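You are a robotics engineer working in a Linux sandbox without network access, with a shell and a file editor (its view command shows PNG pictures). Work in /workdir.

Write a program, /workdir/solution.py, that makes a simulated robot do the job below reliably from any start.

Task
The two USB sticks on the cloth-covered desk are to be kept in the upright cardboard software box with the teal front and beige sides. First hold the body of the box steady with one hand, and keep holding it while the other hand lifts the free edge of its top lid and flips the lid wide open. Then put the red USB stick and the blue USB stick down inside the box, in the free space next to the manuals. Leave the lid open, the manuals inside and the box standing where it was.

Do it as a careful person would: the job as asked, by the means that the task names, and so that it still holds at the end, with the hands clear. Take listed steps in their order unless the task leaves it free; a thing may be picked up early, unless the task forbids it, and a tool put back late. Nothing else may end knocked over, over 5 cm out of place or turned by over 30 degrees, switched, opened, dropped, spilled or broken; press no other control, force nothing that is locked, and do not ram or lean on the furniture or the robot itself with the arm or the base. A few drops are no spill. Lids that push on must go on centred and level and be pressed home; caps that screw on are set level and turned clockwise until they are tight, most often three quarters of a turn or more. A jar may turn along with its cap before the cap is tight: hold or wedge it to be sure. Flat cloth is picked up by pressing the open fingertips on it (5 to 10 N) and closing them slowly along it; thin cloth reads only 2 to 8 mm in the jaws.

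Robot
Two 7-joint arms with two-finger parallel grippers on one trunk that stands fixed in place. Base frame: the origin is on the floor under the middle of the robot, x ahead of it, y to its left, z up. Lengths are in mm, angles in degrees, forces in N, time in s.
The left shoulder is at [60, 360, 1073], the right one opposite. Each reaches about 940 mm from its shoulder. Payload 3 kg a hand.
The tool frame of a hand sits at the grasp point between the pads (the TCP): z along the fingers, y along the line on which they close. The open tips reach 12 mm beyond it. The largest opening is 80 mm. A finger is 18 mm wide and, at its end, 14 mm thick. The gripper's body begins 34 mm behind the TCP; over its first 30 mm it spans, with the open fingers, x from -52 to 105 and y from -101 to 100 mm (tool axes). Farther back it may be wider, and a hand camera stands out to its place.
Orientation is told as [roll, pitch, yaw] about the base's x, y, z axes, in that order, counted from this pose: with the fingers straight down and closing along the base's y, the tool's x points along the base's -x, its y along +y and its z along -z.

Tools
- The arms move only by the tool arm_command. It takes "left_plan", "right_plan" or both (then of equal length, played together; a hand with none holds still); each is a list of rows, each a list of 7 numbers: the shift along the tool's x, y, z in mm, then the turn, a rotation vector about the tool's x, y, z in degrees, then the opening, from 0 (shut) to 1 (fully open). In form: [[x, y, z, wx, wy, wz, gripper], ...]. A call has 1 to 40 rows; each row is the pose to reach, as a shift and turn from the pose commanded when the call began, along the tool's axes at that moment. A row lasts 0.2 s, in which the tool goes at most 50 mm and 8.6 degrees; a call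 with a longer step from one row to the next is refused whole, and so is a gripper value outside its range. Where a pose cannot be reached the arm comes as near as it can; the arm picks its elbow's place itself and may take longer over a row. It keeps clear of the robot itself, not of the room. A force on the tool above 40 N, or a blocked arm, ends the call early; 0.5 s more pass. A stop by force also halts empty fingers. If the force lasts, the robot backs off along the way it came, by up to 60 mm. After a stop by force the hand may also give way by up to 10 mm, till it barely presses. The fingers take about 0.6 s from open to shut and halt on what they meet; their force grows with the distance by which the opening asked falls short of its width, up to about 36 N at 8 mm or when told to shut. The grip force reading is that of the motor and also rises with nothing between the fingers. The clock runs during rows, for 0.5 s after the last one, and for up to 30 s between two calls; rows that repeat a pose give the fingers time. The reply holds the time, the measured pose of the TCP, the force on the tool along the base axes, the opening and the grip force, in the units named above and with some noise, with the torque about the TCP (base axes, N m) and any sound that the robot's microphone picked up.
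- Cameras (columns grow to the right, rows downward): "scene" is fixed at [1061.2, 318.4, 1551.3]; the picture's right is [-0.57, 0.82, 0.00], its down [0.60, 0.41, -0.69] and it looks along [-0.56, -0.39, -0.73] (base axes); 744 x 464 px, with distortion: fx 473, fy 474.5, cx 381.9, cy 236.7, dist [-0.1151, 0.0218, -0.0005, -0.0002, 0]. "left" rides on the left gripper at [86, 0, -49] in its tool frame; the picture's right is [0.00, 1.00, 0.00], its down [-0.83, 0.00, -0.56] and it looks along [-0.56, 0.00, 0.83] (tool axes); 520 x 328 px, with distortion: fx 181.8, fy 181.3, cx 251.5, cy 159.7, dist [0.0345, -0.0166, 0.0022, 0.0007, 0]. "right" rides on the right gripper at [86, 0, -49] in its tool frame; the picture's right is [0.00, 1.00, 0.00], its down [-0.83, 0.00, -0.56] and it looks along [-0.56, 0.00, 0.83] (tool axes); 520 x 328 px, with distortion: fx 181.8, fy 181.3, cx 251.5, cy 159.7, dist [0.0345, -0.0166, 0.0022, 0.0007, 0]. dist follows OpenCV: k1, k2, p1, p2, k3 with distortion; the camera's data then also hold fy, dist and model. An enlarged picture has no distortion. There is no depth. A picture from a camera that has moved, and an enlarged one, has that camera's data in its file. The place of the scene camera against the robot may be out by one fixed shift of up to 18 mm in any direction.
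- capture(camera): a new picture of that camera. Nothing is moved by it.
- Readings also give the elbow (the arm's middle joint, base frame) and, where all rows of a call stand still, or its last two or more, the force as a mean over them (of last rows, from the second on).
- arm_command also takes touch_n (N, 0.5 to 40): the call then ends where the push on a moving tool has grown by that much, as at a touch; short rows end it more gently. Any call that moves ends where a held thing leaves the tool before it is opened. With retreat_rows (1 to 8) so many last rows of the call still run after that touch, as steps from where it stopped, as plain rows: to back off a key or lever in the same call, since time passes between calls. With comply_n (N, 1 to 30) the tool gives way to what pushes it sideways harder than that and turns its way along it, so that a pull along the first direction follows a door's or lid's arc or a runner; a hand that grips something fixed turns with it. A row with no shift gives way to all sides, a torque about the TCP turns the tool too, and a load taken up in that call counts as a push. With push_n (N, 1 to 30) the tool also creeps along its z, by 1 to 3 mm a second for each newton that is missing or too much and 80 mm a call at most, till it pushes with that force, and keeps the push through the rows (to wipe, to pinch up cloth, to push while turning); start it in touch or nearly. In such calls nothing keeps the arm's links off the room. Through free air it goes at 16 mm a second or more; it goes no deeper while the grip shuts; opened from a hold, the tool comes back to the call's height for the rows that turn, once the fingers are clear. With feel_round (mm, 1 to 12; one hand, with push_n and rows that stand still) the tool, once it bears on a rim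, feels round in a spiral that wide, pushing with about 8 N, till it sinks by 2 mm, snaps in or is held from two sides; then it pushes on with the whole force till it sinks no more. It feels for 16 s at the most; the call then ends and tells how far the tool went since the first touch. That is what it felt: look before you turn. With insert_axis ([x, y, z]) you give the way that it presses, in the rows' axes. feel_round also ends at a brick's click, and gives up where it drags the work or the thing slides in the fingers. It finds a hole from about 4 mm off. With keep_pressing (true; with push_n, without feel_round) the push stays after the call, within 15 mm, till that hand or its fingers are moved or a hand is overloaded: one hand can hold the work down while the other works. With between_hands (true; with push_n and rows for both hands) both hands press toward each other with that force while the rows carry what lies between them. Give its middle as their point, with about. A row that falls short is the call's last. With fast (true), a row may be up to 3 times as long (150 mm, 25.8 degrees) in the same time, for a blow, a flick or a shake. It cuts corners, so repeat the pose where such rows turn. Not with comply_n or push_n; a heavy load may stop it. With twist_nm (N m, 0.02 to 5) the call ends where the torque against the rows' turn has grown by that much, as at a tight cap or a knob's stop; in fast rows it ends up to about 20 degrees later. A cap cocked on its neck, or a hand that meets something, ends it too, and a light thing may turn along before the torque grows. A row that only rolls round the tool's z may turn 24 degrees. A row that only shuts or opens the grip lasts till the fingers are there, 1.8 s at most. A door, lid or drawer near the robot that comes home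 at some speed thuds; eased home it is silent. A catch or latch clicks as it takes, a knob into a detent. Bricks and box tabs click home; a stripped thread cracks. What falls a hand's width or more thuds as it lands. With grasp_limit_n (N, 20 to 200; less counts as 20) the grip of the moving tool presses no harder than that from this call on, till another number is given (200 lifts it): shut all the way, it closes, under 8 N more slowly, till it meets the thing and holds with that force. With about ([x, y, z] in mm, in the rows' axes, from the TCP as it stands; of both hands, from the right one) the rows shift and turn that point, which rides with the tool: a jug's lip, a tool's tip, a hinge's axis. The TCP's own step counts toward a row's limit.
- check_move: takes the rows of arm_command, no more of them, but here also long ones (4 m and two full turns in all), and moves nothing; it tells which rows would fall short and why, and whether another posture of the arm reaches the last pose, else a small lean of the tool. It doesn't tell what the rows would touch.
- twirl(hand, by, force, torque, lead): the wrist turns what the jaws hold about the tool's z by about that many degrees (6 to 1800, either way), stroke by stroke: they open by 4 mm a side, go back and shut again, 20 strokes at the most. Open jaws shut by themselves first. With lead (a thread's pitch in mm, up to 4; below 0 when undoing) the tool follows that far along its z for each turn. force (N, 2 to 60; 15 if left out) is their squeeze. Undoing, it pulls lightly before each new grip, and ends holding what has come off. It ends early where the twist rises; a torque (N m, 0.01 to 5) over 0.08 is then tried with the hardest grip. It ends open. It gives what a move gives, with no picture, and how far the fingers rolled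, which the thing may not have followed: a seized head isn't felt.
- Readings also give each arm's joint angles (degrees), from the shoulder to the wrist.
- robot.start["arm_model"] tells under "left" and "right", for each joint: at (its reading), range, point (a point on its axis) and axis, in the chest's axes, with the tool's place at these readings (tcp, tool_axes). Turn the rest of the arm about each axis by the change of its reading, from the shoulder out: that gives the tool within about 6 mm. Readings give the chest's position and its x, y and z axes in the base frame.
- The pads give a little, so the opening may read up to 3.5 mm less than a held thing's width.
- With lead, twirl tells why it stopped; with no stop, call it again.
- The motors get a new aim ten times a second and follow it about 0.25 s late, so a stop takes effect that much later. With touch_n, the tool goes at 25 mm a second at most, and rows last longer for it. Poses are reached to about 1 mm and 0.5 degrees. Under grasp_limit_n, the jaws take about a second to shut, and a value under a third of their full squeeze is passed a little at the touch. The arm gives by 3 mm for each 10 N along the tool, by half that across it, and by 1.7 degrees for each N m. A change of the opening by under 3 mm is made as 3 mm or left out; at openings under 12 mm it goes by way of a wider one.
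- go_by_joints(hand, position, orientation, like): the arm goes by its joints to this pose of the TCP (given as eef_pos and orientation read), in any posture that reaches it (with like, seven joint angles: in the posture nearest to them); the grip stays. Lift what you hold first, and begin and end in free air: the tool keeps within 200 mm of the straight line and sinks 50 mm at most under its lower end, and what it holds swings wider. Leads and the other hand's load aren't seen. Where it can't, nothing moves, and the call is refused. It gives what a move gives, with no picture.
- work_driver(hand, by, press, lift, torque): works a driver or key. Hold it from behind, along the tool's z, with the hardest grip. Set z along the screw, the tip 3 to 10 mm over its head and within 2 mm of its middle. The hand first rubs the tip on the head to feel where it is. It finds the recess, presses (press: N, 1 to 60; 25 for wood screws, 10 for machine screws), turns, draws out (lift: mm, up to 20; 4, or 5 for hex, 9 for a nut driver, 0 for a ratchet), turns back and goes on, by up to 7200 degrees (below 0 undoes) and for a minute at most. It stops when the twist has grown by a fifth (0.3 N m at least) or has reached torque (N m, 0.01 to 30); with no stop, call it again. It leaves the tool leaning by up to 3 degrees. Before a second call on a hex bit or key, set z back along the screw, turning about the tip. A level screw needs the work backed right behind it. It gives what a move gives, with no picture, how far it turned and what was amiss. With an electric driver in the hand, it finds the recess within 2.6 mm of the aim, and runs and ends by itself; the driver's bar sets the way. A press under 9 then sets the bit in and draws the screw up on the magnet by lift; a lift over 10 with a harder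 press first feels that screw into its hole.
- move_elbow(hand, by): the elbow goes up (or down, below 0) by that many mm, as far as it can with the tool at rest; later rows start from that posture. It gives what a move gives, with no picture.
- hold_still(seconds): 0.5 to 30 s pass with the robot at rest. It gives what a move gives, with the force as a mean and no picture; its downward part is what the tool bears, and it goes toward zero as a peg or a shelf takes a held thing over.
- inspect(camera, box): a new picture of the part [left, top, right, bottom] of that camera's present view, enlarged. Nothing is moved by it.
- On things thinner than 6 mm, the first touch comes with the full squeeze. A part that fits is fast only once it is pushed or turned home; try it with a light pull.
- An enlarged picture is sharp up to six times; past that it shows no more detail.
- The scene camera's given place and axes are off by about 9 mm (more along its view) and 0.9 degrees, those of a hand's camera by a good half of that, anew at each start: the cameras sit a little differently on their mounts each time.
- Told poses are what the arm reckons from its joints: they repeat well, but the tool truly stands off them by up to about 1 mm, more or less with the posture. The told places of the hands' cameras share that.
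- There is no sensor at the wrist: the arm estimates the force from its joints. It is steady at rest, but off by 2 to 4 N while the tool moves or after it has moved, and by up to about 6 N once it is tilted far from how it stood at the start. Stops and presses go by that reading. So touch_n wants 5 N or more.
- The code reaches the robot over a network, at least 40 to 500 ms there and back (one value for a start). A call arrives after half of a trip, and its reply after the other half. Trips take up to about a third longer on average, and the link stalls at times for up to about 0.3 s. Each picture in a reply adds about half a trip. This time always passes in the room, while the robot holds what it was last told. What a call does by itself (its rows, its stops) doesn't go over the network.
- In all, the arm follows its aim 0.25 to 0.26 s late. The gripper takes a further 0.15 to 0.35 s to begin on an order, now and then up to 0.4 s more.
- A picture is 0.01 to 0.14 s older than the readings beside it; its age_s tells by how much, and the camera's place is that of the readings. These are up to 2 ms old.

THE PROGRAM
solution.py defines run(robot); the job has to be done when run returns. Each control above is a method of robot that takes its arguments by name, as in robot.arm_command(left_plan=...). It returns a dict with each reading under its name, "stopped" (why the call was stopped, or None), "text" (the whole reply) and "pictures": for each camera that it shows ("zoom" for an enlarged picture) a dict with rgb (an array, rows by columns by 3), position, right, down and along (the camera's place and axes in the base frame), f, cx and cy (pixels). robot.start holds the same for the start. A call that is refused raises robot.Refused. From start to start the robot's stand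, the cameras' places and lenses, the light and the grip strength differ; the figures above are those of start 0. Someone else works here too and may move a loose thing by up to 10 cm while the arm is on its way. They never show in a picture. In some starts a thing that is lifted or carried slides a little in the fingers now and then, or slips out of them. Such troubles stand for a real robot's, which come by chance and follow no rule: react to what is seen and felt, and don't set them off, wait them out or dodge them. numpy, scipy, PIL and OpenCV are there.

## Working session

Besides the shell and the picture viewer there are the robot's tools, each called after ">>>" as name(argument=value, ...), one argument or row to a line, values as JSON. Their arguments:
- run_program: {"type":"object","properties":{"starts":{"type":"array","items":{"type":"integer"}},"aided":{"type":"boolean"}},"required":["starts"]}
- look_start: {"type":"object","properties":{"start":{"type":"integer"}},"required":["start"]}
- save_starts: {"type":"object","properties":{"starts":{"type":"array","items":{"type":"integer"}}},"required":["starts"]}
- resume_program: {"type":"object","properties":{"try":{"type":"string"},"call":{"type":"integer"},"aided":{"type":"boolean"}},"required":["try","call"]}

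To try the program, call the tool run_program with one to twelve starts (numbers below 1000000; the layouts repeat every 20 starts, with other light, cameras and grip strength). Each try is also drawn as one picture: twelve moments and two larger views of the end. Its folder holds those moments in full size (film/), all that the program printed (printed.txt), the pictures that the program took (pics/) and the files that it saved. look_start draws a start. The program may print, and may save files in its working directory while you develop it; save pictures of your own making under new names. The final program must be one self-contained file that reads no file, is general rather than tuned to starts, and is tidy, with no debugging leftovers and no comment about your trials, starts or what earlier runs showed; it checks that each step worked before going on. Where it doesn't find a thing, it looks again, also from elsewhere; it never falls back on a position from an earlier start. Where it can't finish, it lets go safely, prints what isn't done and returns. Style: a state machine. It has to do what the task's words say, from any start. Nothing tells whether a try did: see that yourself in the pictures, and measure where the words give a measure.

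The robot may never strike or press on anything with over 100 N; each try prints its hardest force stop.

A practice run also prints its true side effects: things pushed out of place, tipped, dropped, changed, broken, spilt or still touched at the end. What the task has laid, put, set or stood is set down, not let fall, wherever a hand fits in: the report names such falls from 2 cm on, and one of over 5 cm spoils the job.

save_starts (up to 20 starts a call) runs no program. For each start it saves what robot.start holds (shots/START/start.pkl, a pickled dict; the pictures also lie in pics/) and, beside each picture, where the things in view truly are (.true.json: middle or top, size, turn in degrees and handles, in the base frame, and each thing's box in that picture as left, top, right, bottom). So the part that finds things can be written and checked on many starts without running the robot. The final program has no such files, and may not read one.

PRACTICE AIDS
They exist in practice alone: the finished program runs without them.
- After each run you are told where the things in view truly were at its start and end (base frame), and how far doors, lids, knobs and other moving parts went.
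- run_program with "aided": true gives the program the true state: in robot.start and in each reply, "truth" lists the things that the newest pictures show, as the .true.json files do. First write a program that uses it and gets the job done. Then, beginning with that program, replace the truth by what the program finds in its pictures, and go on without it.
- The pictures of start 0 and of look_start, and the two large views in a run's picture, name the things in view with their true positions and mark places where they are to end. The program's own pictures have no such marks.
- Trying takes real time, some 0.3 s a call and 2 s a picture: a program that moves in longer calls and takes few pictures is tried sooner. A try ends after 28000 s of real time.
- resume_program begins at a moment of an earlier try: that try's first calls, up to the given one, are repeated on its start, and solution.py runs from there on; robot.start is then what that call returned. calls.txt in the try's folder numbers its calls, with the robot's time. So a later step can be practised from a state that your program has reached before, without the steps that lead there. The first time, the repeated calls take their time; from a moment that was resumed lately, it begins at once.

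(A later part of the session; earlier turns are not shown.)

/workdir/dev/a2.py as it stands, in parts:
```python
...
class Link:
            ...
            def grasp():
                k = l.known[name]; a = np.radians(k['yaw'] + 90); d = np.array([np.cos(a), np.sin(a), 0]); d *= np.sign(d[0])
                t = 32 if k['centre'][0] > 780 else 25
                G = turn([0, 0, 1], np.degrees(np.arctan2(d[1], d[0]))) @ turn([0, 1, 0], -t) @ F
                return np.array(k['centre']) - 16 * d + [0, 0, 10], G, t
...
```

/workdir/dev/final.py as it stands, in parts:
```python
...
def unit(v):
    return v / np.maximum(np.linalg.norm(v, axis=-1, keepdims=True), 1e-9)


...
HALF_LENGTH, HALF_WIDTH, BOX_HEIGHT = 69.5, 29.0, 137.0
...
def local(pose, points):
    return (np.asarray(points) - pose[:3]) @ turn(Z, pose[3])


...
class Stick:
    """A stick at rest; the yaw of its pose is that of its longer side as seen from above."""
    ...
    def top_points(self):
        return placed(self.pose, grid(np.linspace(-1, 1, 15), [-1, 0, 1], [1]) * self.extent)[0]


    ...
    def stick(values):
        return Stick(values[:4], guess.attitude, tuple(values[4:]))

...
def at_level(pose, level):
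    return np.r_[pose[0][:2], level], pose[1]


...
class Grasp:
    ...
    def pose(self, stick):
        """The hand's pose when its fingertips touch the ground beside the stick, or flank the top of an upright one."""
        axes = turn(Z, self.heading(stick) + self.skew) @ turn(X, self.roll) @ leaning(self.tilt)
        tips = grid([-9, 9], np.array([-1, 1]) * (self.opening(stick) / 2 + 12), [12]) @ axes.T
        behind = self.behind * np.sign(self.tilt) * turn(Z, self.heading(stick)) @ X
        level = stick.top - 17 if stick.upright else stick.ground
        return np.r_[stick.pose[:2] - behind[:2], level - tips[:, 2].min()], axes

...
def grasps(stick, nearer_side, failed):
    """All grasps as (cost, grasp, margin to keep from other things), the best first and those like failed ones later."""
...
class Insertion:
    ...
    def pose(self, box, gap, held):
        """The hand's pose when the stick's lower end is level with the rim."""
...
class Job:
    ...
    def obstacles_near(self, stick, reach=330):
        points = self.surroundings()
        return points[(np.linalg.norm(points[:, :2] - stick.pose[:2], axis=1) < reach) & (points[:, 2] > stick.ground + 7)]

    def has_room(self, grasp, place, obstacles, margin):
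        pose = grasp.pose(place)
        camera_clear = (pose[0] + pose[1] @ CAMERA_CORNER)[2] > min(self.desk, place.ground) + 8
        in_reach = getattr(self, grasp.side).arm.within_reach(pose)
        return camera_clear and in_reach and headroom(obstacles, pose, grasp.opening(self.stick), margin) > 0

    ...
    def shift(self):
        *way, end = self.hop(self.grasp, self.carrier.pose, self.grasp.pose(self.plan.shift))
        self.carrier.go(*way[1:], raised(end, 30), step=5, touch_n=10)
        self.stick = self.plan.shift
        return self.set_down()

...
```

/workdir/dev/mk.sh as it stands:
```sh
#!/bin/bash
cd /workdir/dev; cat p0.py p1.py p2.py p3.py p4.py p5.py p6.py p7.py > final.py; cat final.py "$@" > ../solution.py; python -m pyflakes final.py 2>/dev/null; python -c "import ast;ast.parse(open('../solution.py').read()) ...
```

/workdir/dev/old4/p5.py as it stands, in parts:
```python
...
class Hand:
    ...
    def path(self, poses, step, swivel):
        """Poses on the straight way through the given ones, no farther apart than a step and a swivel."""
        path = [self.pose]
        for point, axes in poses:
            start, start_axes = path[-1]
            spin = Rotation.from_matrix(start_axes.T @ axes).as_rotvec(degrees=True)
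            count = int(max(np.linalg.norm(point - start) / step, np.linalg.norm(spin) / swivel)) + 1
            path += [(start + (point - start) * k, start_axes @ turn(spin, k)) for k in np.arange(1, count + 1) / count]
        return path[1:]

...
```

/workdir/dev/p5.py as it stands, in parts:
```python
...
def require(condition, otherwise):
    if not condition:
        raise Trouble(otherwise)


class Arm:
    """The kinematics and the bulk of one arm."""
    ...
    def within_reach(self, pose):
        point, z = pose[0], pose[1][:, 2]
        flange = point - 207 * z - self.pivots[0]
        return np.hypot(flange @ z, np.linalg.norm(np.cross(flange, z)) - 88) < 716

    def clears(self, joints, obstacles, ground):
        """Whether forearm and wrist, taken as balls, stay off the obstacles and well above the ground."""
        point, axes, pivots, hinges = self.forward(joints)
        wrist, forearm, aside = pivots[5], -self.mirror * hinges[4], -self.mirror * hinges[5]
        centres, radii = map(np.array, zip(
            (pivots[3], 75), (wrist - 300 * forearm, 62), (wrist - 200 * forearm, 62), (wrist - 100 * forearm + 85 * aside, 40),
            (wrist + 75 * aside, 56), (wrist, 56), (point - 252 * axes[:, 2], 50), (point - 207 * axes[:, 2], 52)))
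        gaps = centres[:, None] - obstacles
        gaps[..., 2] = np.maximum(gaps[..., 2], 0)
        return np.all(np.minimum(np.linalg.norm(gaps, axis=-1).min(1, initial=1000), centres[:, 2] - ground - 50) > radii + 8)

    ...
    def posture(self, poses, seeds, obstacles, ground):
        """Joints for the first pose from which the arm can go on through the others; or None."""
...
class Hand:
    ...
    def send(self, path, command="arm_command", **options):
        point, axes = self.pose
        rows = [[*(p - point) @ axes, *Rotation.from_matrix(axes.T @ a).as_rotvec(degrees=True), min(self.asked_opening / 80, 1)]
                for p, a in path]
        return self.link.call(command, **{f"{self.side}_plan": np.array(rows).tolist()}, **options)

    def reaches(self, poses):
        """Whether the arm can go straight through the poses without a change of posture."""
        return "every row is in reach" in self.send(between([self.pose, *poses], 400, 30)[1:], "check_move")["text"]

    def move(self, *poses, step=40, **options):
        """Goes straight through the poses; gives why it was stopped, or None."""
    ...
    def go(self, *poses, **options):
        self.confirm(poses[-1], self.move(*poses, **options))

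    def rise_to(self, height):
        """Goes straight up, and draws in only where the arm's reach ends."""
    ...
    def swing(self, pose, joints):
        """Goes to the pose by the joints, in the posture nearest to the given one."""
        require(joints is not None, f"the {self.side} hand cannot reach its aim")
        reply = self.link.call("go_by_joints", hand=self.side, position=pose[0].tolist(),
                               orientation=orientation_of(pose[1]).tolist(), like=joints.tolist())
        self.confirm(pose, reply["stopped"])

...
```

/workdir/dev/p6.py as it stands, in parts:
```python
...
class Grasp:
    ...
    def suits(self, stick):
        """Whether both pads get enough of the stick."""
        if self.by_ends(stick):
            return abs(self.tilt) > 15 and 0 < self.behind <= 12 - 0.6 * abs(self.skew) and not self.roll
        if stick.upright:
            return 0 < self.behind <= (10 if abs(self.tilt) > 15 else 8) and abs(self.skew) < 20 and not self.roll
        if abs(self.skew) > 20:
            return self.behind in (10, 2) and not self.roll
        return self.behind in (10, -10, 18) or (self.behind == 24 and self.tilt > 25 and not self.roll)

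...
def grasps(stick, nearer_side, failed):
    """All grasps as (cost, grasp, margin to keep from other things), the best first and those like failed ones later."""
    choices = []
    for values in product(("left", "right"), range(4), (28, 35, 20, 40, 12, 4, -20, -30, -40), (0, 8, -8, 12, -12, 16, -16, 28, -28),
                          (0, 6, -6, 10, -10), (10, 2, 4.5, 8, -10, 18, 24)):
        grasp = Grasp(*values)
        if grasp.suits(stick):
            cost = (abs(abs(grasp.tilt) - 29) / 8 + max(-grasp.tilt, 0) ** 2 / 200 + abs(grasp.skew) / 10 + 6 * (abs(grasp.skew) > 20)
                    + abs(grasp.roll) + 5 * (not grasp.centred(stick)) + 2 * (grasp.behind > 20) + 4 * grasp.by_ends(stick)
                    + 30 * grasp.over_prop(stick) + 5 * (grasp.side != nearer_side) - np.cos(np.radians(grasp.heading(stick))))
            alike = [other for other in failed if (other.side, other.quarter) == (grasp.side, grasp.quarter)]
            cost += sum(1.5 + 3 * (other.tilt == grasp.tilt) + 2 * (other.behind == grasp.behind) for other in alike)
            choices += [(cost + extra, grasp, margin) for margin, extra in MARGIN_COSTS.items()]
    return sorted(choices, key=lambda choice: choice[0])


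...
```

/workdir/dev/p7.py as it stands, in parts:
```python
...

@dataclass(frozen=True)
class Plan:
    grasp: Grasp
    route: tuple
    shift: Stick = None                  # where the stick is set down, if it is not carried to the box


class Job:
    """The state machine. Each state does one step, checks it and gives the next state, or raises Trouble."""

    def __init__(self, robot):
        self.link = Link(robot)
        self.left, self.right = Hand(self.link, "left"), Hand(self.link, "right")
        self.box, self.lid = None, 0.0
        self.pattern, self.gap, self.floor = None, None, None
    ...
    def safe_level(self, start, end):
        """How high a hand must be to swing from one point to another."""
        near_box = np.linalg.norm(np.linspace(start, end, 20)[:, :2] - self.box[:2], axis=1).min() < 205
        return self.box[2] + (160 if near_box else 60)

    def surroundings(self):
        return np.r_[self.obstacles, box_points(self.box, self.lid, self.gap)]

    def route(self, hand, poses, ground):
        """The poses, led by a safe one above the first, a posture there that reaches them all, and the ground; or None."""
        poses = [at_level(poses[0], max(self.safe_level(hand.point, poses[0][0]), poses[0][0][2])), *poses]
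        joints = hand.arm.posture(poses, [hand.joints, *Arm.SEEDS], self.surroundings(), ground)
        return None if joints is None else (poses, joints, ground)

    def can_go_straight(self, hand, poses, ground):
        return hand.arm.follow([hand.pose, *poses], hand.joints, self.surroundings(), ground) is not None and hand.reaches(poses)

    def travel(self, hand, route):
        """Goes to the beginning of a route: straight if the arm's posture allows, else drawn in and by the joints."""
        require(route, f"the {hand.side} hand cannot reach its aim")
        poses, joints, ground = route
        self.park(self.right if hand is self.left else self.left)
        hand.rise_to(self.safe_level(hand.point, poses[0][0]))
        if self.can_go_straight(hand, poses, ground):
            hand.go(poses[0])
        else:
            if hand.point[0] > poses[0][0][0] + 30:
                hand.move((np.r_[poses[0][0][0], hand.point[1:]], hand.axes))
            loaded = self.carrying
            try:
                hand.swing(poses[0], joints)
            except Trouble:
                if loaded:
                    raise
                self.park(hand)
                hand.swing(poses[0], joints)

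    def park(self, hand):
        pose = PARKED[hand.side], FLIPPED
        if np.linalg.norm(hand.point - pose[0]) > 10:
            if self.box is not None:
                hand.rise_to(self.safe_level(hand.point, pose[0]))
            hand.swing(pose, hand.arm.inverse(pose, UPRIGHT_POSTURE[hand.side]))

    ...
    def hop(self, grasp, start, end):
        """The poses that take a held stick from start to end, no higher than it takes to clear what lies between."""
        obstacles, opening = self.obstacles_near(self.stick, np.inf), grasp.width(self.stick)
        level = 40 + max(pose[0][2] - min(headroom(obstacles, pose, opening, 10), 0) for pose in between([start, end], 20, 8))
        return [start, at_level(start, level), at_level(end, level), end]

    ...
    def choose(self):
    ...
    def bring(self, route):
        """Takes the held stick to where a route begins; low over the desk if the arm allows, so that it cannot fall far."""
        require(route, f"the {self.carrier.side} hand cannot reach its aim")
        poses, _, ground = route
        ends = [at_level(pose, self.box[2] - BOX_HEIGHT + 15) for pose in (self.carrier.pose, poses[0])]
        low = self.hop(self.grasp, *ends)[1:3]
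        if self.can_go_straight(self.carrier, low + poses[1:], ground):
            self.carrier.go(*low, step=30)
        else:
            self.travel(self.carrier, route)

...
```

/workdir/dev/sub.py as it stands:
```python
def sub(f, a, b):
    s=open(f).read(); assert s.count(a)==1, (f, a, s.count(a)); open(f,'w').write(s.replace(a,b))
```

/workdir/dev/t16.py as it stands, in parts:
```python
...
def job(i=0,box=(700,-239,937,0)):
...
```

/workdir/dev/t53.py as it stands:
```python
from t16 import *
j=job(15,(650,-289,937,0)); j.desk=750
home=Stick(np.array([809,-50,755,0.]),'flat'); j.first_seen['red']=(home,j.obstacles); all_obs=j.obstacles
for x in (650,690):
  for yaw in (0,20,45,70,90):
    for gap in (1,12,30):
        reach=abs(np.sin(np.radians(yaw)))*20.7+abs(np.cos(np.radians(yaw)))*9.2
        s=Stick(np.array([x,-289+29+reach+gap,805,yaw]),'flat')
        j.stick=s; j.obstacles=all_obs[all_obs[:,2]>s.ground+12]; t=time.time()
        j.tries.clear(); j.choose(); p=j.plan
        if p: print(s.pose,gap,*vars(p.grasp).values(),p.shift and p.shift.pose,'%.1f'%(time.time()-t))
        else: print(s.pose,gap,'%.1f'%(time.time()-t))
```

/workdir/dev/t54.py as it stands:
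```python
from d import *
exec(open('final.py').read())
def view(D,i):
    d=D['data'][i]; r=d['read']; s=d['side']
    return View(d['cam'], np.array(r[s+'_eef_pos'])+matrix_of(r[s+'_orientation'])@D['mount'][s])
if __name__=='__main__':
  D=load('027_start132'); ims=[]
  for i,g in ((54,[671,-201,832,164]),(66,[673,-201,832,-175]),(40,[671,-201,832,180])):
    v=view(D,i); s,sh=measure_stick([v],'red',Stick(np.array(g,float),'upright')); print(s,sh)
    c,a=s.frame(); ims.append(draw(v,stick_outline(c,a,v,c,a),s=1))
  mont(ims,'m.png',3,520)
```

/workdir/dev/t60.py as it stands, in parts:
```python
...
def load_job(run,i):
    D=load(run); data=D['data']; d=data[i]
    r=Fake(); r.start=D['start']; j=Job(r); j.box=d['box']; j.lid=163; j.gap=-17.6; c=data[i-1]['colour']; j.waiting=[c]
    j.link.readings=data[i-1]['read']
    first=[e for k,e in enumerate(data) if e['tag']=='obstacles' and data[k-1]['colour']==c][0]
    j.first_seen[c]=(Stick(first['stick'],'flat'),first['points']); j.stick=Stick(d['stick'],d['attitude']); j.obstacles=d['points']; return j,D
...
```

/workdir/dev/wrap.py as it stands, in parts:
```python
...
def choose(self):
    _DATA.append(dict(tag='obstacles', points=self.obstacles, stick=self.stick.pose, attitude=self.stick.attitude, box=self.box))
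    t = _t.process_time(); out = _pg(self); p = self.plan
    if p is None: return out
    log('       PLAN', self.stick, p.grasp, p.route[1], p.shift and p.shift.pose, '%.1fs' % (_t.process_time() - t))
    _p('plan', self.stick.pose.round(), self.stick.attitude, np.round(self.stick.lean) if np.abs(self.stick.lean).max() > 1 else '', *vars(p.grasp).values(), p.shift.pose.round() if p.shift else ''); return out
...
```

View /workdir/dev/m.png

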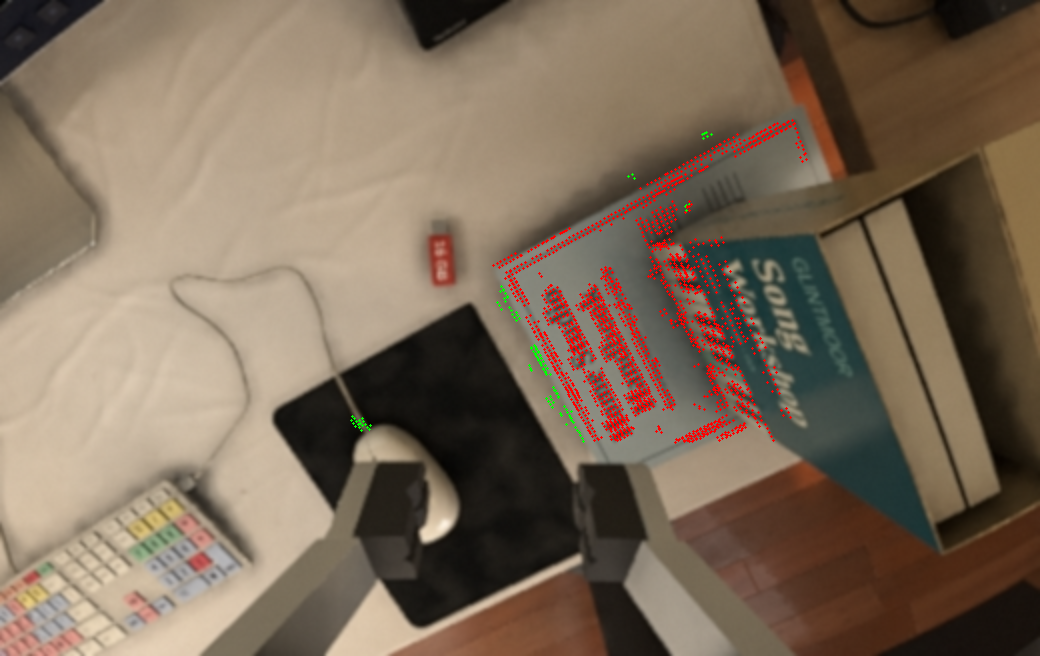

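```bash
cd /workdir/dev; python - <<'E'
from sub import sub
sub('p5.py','''    def clears(self, joints''','''    def drawn_in(self, pose):
        """The pose, moved level toward the shoulder as far as it takes to reach it."""
        point, axes = pose
        inward = unit((self.pivots[0] - point) * [1, 1, 0])
        while not self.within_reach((point, axes)):
            point = point + 2 * inward
        return point, axes

    def clears(self, joints''')
sub('p5.py','''        point, axes = self.pose
        inward, path = unit((self.arm.pivots[0] - point) * [1, 1, 0]), []
        while point[2] < height - 5:
            point = np.r_[point[:2], min(point[2] + 24, height)]
            while not self.arm.within_reach((point, axes)):
                point = point + 2 * inward
            path.append((point, axes))
        if path:
            self.go(*path)
''','''        path = [self.pose]
        while path[-1][0][2] < height - 5:
            path.append(self.arm.drawn_in(at_level(path[-1], min(path[-1][0][2] + 24, height))))
        if path[1:]:
            self.go(*path[1:])
''')
sub('p7.py','''        """The poses, led by a safe one above the first, a posture there that reaches them all, and the ground; or None."""
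        poses = [at_level(poses[0], max(self.safe_level(hand.point, poses[0][0]), poses[0][0][2])), *poses]
        joints = hand.arm.posture(poses, [hand.joints, *Arm.SEEDS], self.surroundings(), ground)
        return None if joints is None else (poses, joints, ground)
''','''        """The route through the poses; None if no posture of the arm reaches them all."""
        point = poses[0][0]
        above = top = at_level(poses[0], max(self.safe_level(hand.point, point), point[2]))
        if not hand.arm.within_reach(top):
            top, above = hand.arm.drawn_in(top), at_level(above, max(self.box[2] + 10, point[2]))
        joints = hand.arm.posture([top, above, *poses], [hand.joints, *Arm.SEEDS], self.surroundings(), ground)
        return None if joints is None else Route(top, joints, above, poses, ground)
''')
sub('p7.py','''        """Goes to the beginning of a route: straight if the arm's posture allows, else drawn in and by the joints."""
        require(route, f"the {hand.side} hand cannot reach its aim")
        poses, joints, ground = route
        self.park(self.right if hand is self.left else self.left)
        hand.rise_to(self.safe_level(hand.point, poses[0][0]))
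        if self.can_go_straight(hand, poses, ground):
            hand.go(poses[0])
        else:
            if hand.point[0] > poses[0][0][0] + 30:
                hand.move((np.r_[poses[0][0][0], hand.point[1:]], hand.axes))
            loaded = self.carrying
            try:
                hand.swing(poses[0], joints)
            except Trouble:
                if loaded:
                    raise
                self.park(hand)
                hand.swing(poses[0], joints)
''','''        """Goes to above the route's first pose: straight if the arm's posture allows, else drawn in and by the joints."""
        require(route, f"the {hand.side} hand cannot reach its aim")
        self.park(self.right if hand is self.left else self.left)
        hand.rise_to(self.safe_level(hand.point, route.above[0]))
        if self.can_go_straight(hand, [route.top, route.above, *route.poses], route.ground):
            hand.go(route.top)
        else:
            if hand.point[0] > route.top[0][0] + 30:
                hand.move((np.r_[route.top[0][0], hand.point[1:]], hand.axes))
            loaded = self.carrying
            try:
                hand.swing(route.top, route.joints)
            except Trouble:
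                if loaded:
                    raise
                self.park(hand)
                hand.swing(route.top, route.joints)
        if route.above is not route.top:
            hand.go(route.above)
''')
sub('p7.py','''        poses, _, ground = route
        ends = [at_level(pose, self.box[2] - BOX_HEIGHT + 15) for pose in (self.carrier.pose, poses[0])]
        low = self.hop(self.grasp, *ends)[1:3]
        if self.can_go_straight(self.carrier, low + poses[1:], ground):''','''        ends = [at_level(pose, self.box[2] - BOX_HEIGHT + 15) for pose in (self.carrier.pose, route.above)]
        low = self.hop(self.grasp, *ends)[1:3]
        if self.can_go_straight(self.carrier, [*low, *route.poses], route.ground):''')
sub('p7.py','''@dataclass(frozen=True)
class Plan:
    grasp: Grasp
    route: tuple
''','''@dataclass(frozen=True)
class Route:
    top: tuple                           # a pose that is high enough to swing to
    joints: np.ndarray                   # the posture there
    above: tuple                         # straight above the first of the poses
    poses: list
    ground: float


@dataclass(frozen=True)
class Plan:
    grasp: Grasp
    route: Route
''')
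E
sed -i 's/p.route\[1\]/p.route.joints/' wrap.py; ./mk.sh wrap.py
cat > t61.py <<'E'
from t16 import *
box=eval(sys.argv[1]); yaws=eval(sys.argv[2])
j=job(15,box); home=Stick(j.box+[159,239,-182,0],'flat'); j.first_seen['red']=(home,j.obstacles); obs=j.obstacles
_p=print
def print(*a,**k): pass
for yaw in yaws:
  _p('yaw',yaw)
  for dx in (90,60,30,0,-30,-60,-90):
    row=''
    for dy in (90,60,30,0,-30,-60,-90):
        s=Stick(home.pose+[dx,dy,0,yaw],'flat'); l=local(j.box,s.top_points())
        if np.hypot(dx,dy)>101 or np.any((l[:,0]<112)&(l[:,1]<138)): row+='          '; continue
        j.stick=s; j.obstacles=obs; j.tries.clear(); j.choose(); p=j.plan
        row+='%-10s'%('   --' if not p else '%s%d%s%d%s'%(p.grasp.side[0],p.grasp.quarter,'>' if p.shift else ' ',p.grasp.tilt,'r' if p.grasp.roll else ''))
    _p('%4d'%(home.pose[0]+dx),row,flush=True)
E
export OMP_NUM_THREADS=1 OPENBLAS_NUM_THREADS=1; (timeout 560 python t61.py "(700,-239,937,0)" "(0,-28)" > m1.txt 2>&1 &  timeout 560 python t61.py "(700,-239,937,0)" "(28,)" > m2.txt 2>&1; wait); cat m1.txt m2.txt
```

```text
1579 final.py
yaw 0
No grasp reaches the red stick.
No grasp reaches the red stick.
No grasp reaches the red stick.
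 949                        --        --        --                         
No grasp reaches the red stick.
No grasp reaches the red stick.
No grasp reaches the red stick.
No grasp reaches the red stick.
No grasp reaches the red stick.
 919              --        --        --        --        --               
 889 l0 28     l0 35     l0>35     r0>40r    r0>35     r0>35     r0>35     
 859 l0 28     l0 28     l0 28     l0 28     r0>28     r0>35     r0>28r    
No grasp reaches the red stick.
 829 l0 28     l0 28     l0 28     l0 35     l0>20r    l0>20r       --     
 799           l0 20     l0 20     l0 35     l0>20r    l3>40               
 769                     l0 4      l0>28r    l3>40                         
yaw -28
No grasp reaches the red stick.
No grasp reaches the red stick.
No grasp reaches the red stick.
 949                        --        --        --                         
No grasp reaches the red stick.
No grasp reaches the red stick.
No grasp reaches the red stick.
No grasp reaches the red stick.
No grasp reaches the red stick.
 919              --        --        --        --        --               
No grasp reaches the red stick.
 889 l0 28     l0 35     l0 40     l0>35        --     r0>35     r0>35     
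 859 l0 28     l0 28     l0 28     l0 28     l0 40     r0>35r    r0>35r    
No grasp reaches the red stick.
 829 l0 28     l0 28     l0 28     l0 28     l0 35     l0>28r       --     
 799           l0 28     l0 20     l0 28     l0 35     l0>28r              
 769                     l0 4      l0 12     l0 35                         
yaw 28
No grasp reaches the red stick.
No grasp reaches the red stick.
No grasp reaches the red stick.
 949                        --        --        --                         
No grasp reaches the red stick.
No grasp reaches the red stick.
No grasp reaches the red stick.
No grasp reaches the red stick.
No grasp reaches the red stick.
 919              --        --        --        --        --               
No grasp reaches the red stick.
No grasp reaches the red stick.
 889 l0 35     l0>35r       --     r0>35     r0>35r    r0>28r       --     
No grasp reaches the red stick.
 859 l0 28     l0 35     l0 35     r0>28     r0>28     r0>35        --     
 829 l0 28     l0 28     l0 28     l0 35     l0>28r    l3>40               
 799           l0 28     l0 28     l0 20     r0>28     l3>40               
 769                     l0 20     l3>20     l3>40                         
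```

```bash
cd /workdir/dev; cat > t62.py <<'E'
from t60 import *
def why(j,m0=0):
    obs=j.obstacles_near(j.stick); n=Counter(); ex={}
    for cost,g,m in grasps(j.stick,'left',[]):
        if m!=m0: continue
        hand=getattr(j,g.side); pose=g.pose(j.stick)
        if not hand.arm.within_reach(pose) or not j.has_room(g,j.stick,obs,m): continue
        top=hand.arm.drawn_in(at_level(pose,j.safe_level(hand.point,pose[0])))
        k='ik' if hand.arm.posture([top,at_level(pose,947),pose],[hand.joints,*Arm.SEEDS],np.empty((0,3)),-1000) is None else 'ok' if j.route(hand,[pose],j.stick.ground) else 'clears'
        n[g.side,g.quarter,k]+=1; ex.setdefault((g.side,g.quarter,k),list(vars(g).values())[2:])
    print({k:(v,ex[k]) for k,v in n.items()})
if __name__=='__main__':
  j,D=load_job('030_start143',39); obs=j.obstacles
  for p in (j.stick.pose,[829,-90,755,0],[829,-90,755,-28],[859,-90,755,28],[889,-90,755,28],[840,-110,755,-60],[830,-140,755,80]):
    j.stick=Stick(np.array(p,float),'flat'); j.obstacles=obs; j.tries.clear(); j.choose(); q=j.plan
    print(p,q and (list(vars(q.grasp).values()),q.shift and q.shift.pose))
    if not q: why(j)
E
timeout 570 python t62.py 2>&1 | grep -v "No grasp"
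```

```text
[834.1 -71.3 754.  -25.6] (['right', 0, 20, 0, -10, 18], None)
[829, -90, 755, 0] (['right', 0, 12, 0, -6, -10], None)
[829, -90, 755, -28] None
{}
[859, -90, 755, 28] None
{}
[889, -90, 755, 28] (['right', 0, 35, -12, -6, -10], None)
[840, -110, 755, -60] None
{}
[830, -140, 755, 80] None
{}
```

```bash
cd /workdir/dev; python - <<'E'
from sub import sub
sub('p6.py','(0, 8, -8, 12, -12, 16, -16, 28, -28),','(0, 8, -8, 12, -12, 16, -16, 28, -28, 40, -40),')
sub('p6.py','''            return self.behind in (10, 2) and not self.roll
''','''            return 0 < self.behind < 30 - 0.7 * abs(self.skew) + 1 and self.behind in (10, 2) and not self.roll
''')
sub('p6.py','''            return 0 < self.behind < 30 - 0.7 * abs(self.skew) + 1 and self.behind in (10, 2) and not self.roll
''','''            return self.behind in ((10, 2) if abs(self.skew) < 30 else (2,)) and not self.roll
''')
E
./mk.sh wrap.py; timeout 570 python t62.py 2>&1 | grep -v "No grasp"
```

```text
1579 final.py
[834.1 -71.3 754.  -25.6] (['right', 0, 20, 0, -10, 18], None)
[829, -90, 755, 0] (['right', 0, 12, 0, -6, -10], None)
[829, -90, 755, -28] None
{}
[859, -90, 755, 28] None
{}
[889, -90, 755, 28] (['right', 0, 35, -12, -6, -10], None)
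[840, -110, 755, -60] None
{}
[830, -140, 755, 80] None
{}
```

```bash
cd /workdir/dev; sed -i 's/for x in (650,690)/for x in (660,)/; s/for yaw in (0,20,45,70,90)/for yaw in (-60,-45,-30,-15,15,30,45,60)/; s/for gap in (1,12,30)/for gap in (1,12)/' t53.py; timeout 570 python t53.py 2>&1 | grep -v "No grasp"
```

```text
[ 660.  -236.5  805.   -60. ] 1 left 2 -30 -8 0 18 None 18.1
[ 660.  -225.5  805.   -60. ] 12 left 2 -20 -8 0 18 [809. -50. 755. -60.] 1.7
[ 660.  -237.9  805.   -45. ] 1 left 2 -40 -40 0 2 None 17.5
[ 660.  -226.9  805.   -45. ] 12 left 2 -30 -28 0 10 None 17.2
[ 660.  -240.7  805.   -30. ] 1 16.3
[ 660.  -229.7  805.   -30. ] 12 left 1 -40 12 0 4.5 None 16.4
[ 660.  -244.8  805.   -15. ] 1 left 1 -40 12 0 4.5 None 15.0
[ 660.  -233.8  805.   -15. ] 12 left 1 -40 8 0 4.5 None 16.2
[ 660.  -244.8  805.    15. ] 1 left 1 -40 -12 0 4.5 None 14.8
[ 660.  -233.8  805.    15. ] 12 left 1 -40 -8 0 4.5 None 15.6
[ 660.  -240.7  805.    30. ] 1 14.1
[ 660.  -229.7  805.    30. ] 12 left 1 -30 -12 0 4.5 None 15.1
[ 660.  -237.9  805.    45. ] 1 right 0 -30 16 0 18 None 14.0
[ 660.  -226.9  805.    45. ] 12 right 0 -30 16 0 10 None 14.6
[ 660.  -236.5  805.    60. ] 1 left 0 -40 16 0 10 None 14.6
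[ 660.  -225.5  805.    60. ] 12 left 0 -30 12 0 10 None 15.5
```

>>> run_program(
  starts=[143,146,149],
)

```text
start 143: the program ran to its end; ended at 199 s after 130 calls; force stops 0; side effects: none; picture: runs/031_start143/film.png
truly, at the start (base frame, mm): software box middle [700.0, -239.0, 868.0], turned 180.0 degrees; software box lid middle [700.0, -239.0, 937.0], turned to -0.0 degrees (shut 0.0, open 170.0); usb stick middle [865.0, 0.0, 755.0], turned -90.0 degrees; usb stick middle [625.0, 180.0, 755.0], turned -90.0 degrees; left mouse button middle [710.0, 74.0, 774.0], slid to -0.0 (shut 0.0, open 1.0); computer mouse middle [677.0, 55.0, 770.0], turned -84.0 degrees
truly, at the end (base frame, mm): software box middle [700.0, -239.0, 868.0], turned 180.0 degrees; software box lid middle [700.0, -296.0, 945.0], turned to 164.7 degrees (shut 0.0, open 170.0); usb stick middle [725.0, -255.0, 831.0], turned 0.0 degrees; usb stick middle [674.0, -258.0, 831.0], turned 0.0 degrees; right mouse button middle [713.0, 44.0, 774.0], slid to -0.0 (shut 0.0, open 1.0); computer mouse middle [677.0, 55.0, 770.0], turned -84.0 degrees; left mouse button middle [710.0, 74.0, 774.0], slid to -0.0 (shut 0.0, open 1.0); manual middle [700.0, -222.0, 867.0], turned 180.0 degrees; mouse mat middle [663.0, 32.0, 751.0], turned -90.0 degrees; manual middle [700.0, -239.0, 867.0], turned 180.0 degrees; handbook cover middle [711.0, -220.0, 799.0], turned to -0.0 degrees (shut 0.0, open 175.0); handbook middle [710.0, -220.0, 787.0], turned -91.0 degrees; course book cover middle [710.0, -221.0, 775.0], turned to -0.0 degrees (shut 0.0, open 175.0); course book middle [710.0, -221.0, 762.0], turned -91.0 degrees; mouse cord middle [844.0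, 109.0, 753.0]; keypad enter key middle [695.0, 247.0, 759.0], slid to -0.0 (shut 0.0, open 2.0)
truly, parts that move: software box lid turns from 0 (shut) to 170 (open) degrees: -0 at the start, -0 to 164.7 on the way, 164.7 at the end; left mouse button slides from 0 (shut) to 1 (open) mm: -0 at the start, -0 to -0 on the way, -0 at the end; handbook cover turns from 0 (shut) to 175 (open) degrees: -0 at the start, -0 to -0 on the way, -0 at the end; scroll wheel turns from 0 (shut) to 360 (open) degrees: -0 at the start, -0 to -0 on the way, -0 at the end; right mouse button slides from 0 (shut) to 1 (open) mm: -0 at the start, -0 to -0 on the way, -0 at the end; keypad enter key slides from 0 (shut) to 2 (open) mm: -0 at the start, -0 to -0 on the way, -0 at the end; keypad dot key slides from 0 (shut) to 2 (open) mm: -0 at the start, -0 to -0 on the way, -0 at the end; keypad plus key slides from 0 (shut) to 2 (open) mm: -0 at the start, -0 to -0 on the way, -0 at the end
plan [858.  -2. 753.  -0.] flat  left 0 28 -8 0 10 
plan [619. 178. 754.  -0.] flat  left 0 28 0 0 10 
Done: the lid is open and both sticks are in the box.
t 199.3

start 146: the program ran to its end; ended at 204 s after 130 calls; force stops 0; side effects: none; picture: runs/031_start146/film.png
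truly, at the start (base frame, mm): software box middle [700.0, -239.0, 868.0], turned 180.0 degrees; software box lid middle [700.0, -239.0, 937.0], turned to -0.0 degrees (shut 0.0, open 170.0); usb stick middle [865.0, 0.0, 755.0], turned -90.0 degrees; usb stick middle [625.0, 180.0, 755.0], turned -90.0 degrees
truly, at the end (base frame, mm): software box middle [700.0, -240.0, 868.0], turned -180.0 degrees; software box lid middle [701.0, -297.0, 946.0], turned to 163.5 degrees (shut 0.0, open 170.0); usb stick middle [661.0, -256.0, 813.0], turned 39.0 degrees; usb stick middle [720.0, -253.0, 813.0], turned 37.0 degrees; right mouse button middle [713.0, 44.0, 774.0], slid to -0.0 (shut 0.0, open 1.0); computer mouse middle [677.0, 55.0, 770.0], turned -84.0 degrees; left mouse button middle [710.0, 74.0, 774.0], slid to -0.0 (shut 0.0, open 1.0); manual middle [700.0, -224.0, 867.0], turned -180.0 degrees; mouse mat middle [663.0, 32.0, 751.0], turned -90.0 degrees; manual middle [700.0, -240.0, 867.0], turned -180.0 degrees; handbook cover middle [711.0, -220.0, 799.0], turned to -0.0 degrees (shut 0.0, open 175.0); handbook middle [710.0, -220.0, 787.0], turned -91.0 degrees; course book cover middle [710.0, -221.0, 775.0], turned to -0.0 degrees (shut 0.0, open 175.0); course book middle [710.0, -221.0, 762.0], turned -91.0 degrees; mouse cord middle [844.0, 109.0, 753.0]; keypad enter key middle [695.0, 247.0, 759.0], slid to -0.0 (shut 0.0, open 2.0)
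truly, parts that move: software box lid turns from 0 (shut) to 170 (open) degrees: -0 at the start, -0 to 163.5 on the way, 163.5 at the end; handbook cover turns from 0 (shut) to 175 (open) degrees: -0 at the start, -0 to -0 on the way, -0 at the end; right mouse button slides from 0 (shut) to 1 (open) mm: -0 at the start, -0 to -0 on the way, -0 at the end; scroll wheel turns from 0 (shut) to 360 (open) degrees: -0 at the start, -0 to -0 on the way, -0 at the end; left mouse button slides from 0 (shut) to 1 (open) mm: -0 at the start, -0 to -0 on the way, -0 at the end; keypad enter key slides from 0 (shut) to 2 (open) mm: -0 at the start, -0 to -0 on the way, -0 at the end; keypad dot key slides from 0 (shut) to 2 (open) mm: -0 at the start, -0 to -0 on the way, -0 at the end; keypad plus key slides from 0 (shut) to 2 (open) mm: -0 at the start, -0 to -0 on the way, -0 at the end
plan [856.   2. 753.   0.] flat  left 0 35 12 0 10 
plan [616. 181. 754.   0.] flat  left 0 28 0 0 10 
Done: the lid is open and both sticks are in the box.
t 204.4

start 149: the program ran to its end; ended at 255 s after 142 calls; force stops 0; side effects: none; picture: runs/031_start149/film.png
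truly, at the start (base frame, mm): software box middle [700.0, -239.0, 868.0], turned 180.0 degrees; software box lid middle [700.0, -239.0, 937.0], turned to -0.0 degrees (shut 0.0, open 170.0); usb stick middle [865.0, 0.0, 755.0], turned -90.0 degrees; usb stick middle [625.0, 180.0, 755.0], turned -90.0 degrees; handbook cover middle [711.0, -220.0, 799.0], turned to -0.0 degrees (shut 0.0, open 175.0)
truly, at the end (base frame, mm): software box middle [700.0, -239.0, 868.0], turned 179.0 degrees; software box lid middle [699.0, -295.0, 946.0], turned to 163.2 degrees (shut 0.0, open 170.0); usb stick middle [723.0, -255.0, 831.0], turned -1.0 degrees; usb stick middle [674.0, -253.0, 831.0], turned -1.0 degrees; right mouse button middle [713.0, 44.0, 774.0], slid to -0.0 (shut 0.0, open 1.0); computer mouse middle [677.0, 55.0, 770.0], turned -84.0 degrees; left mouse button middle [710.0, 74.0, 774.0], slid to -0.0 (shut 0.0, open 1.0); manual middle [700.0, -222.0, 867.0], turned 180.0 degrees; mouse mat middle [663.0, 32.0, 751.0], turned -90.0 degrees; manual middle [700.0, -239.0, 867.0], turned 179.0 degrees; handbook cover middle [711.0, -220.0, 799.0], turned to -0.0 degrees (shut 0.0, open 175.0); handbook middle [710.0, -220.0, 787.0], turned -91.0 degrees; course book cover middle [710.0, -221.0, 775.0], turned to -0.0 degrees (shut 0.0, open 175.0); course book middle [710.0, -221.0, 762.0], turned -91.0 degrees; mouse cord middle [844.0, 109.0, 753.0]; keypad enter key middle [695.0, 247.0, 759.0], slid to -0.0 (shut 0.0, open 2.0)
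truly, parts that move: software box lid turns from 0 (shut) to 170 (open) degrees: -0 at the start, -0 to 163.2 on the way, 163.2 at the end; handbook cover turns from 0 (shut) to 175 (open) degrees: -0 at the start, -0 to -0 on the way, -0 at the end; right mouse button slides from 0 (shut) to 1 (open) mm: -0 at the start, -0 to -0 on the way, -0 at the end; scroll wheel turns from 0 (shut) to 360 (open) degrees: -0 at the start, -0 to -0 on the way, -0 at the end; left mouse button slides from 0 (shut) to 1 (open) mm: -0 at the start, -0 to -0 on the way, -0 at the end; keypad enter key slides from 0 (shut) to 2 (open) mm: -0 at the start, -0 to -0 on the way, -0 at the end; keypad dot key slides from 0 (shut) to 2 (open) mm: -0 at the start, -0 to -0 on the way, -0 at the end; keypad plus key slides from 0 (shut) to 2 (open) mm: -0 at the start, -0 to -0 on the way, -0 at the end
plan [856.   1. 753.   0.] flat  left 0 28 0 0 10 
plan [616. 180. 754.   0.] flat  left 0 28 0 0 10 
Done: the lid is open and both sticks are in the box.
t 255.3
```

```bash
cd /workdir && ls dev runs | head -150 && wc -l dev/p?.py && cat dev/mk.sh
```

```text
dev:
a1.py
a2.py
a3.py
d.py
dm.py
e1.py
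e2.py
e3.py
e4.py
e5.py
e6.py
fin6.py
final.py
final_021.py
final_022.py
fits.pkl
floors.pkl
k1.py
k2.py
k3.py
k4.py
lg.sh
lib.py
m.png
m0.png
m1.png
m1.txt
m2.png
m2.txt
m3.png
mk.sh
mont.py
ob.py
old4
old6
old7
old8
p0.py
p1.py
p2.py
p3.py
p4.py
p5.py
p6.py
p7.py
pr.sh
sub.py
t1.py
t10.py
t11.py
t12.py
t13.py
t14.py
t15.py
t16.py
t17.py
t18.py
t19.py
t2.py
t20.py
t21.py
t22.py
t23.py
t24.py
t25.py
t26.py
t27.py
t28.py
t29.py
t3.py
t30.py
t31.py
t32.py
t33.py
t34.py
t35.py
t36.py
t37.py
t38.py
t39.py
t4.py
t40.py
t41.py
t42.py
t43.py
t44.py
t45.py
t46.py
t47.py
t48.py
t49.py
t5.py
t50.py
t51.py
t52.py
t53.py
t54.py
t55.py
t56.py
t57.py
t58.py
t59.py
t6.py
t60.py
t61.py
t62.py
t7.py
t8.py
t9.py
wrap.py
x1.py
x2.py
x3.py
x4.py
x5.py
x6.py
x7.py

runs:
002_start0
003_start0
004_start0
005_start0
006_start0
007_start0
008_start1
008_start3
009_start0
009_start1
009_start2
009_start4
009_start5
009_start6
010_start0
011_start0
011_start1
011_start3
012_start0
013_start0
013_start1
013_start3
014_start0
014_start1
014_start2
014_start4
015_start2
016_start2
017_start2
018_start10
   80 dev/p0.py
  183 dev/p1.py
  172 dev/p2.py
  145 dev/p3.py
   86 dev/p4.py
  193 dev/p5.py
  124 dev/p6.py
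  596 dev/p7.py
 1579 total
#!/bin/bash
cd /workdir/dev; cat p0.py p1.py p2.py p3.py p4.py p5.py p6.py p7.py > final.py; cat final.py "$@" > ../solution.py; python -m pyflakes final.py 2>/dev/null; python -c "import ast;ast.parse(open('../solution.py').read())"; wc -l final.py
```

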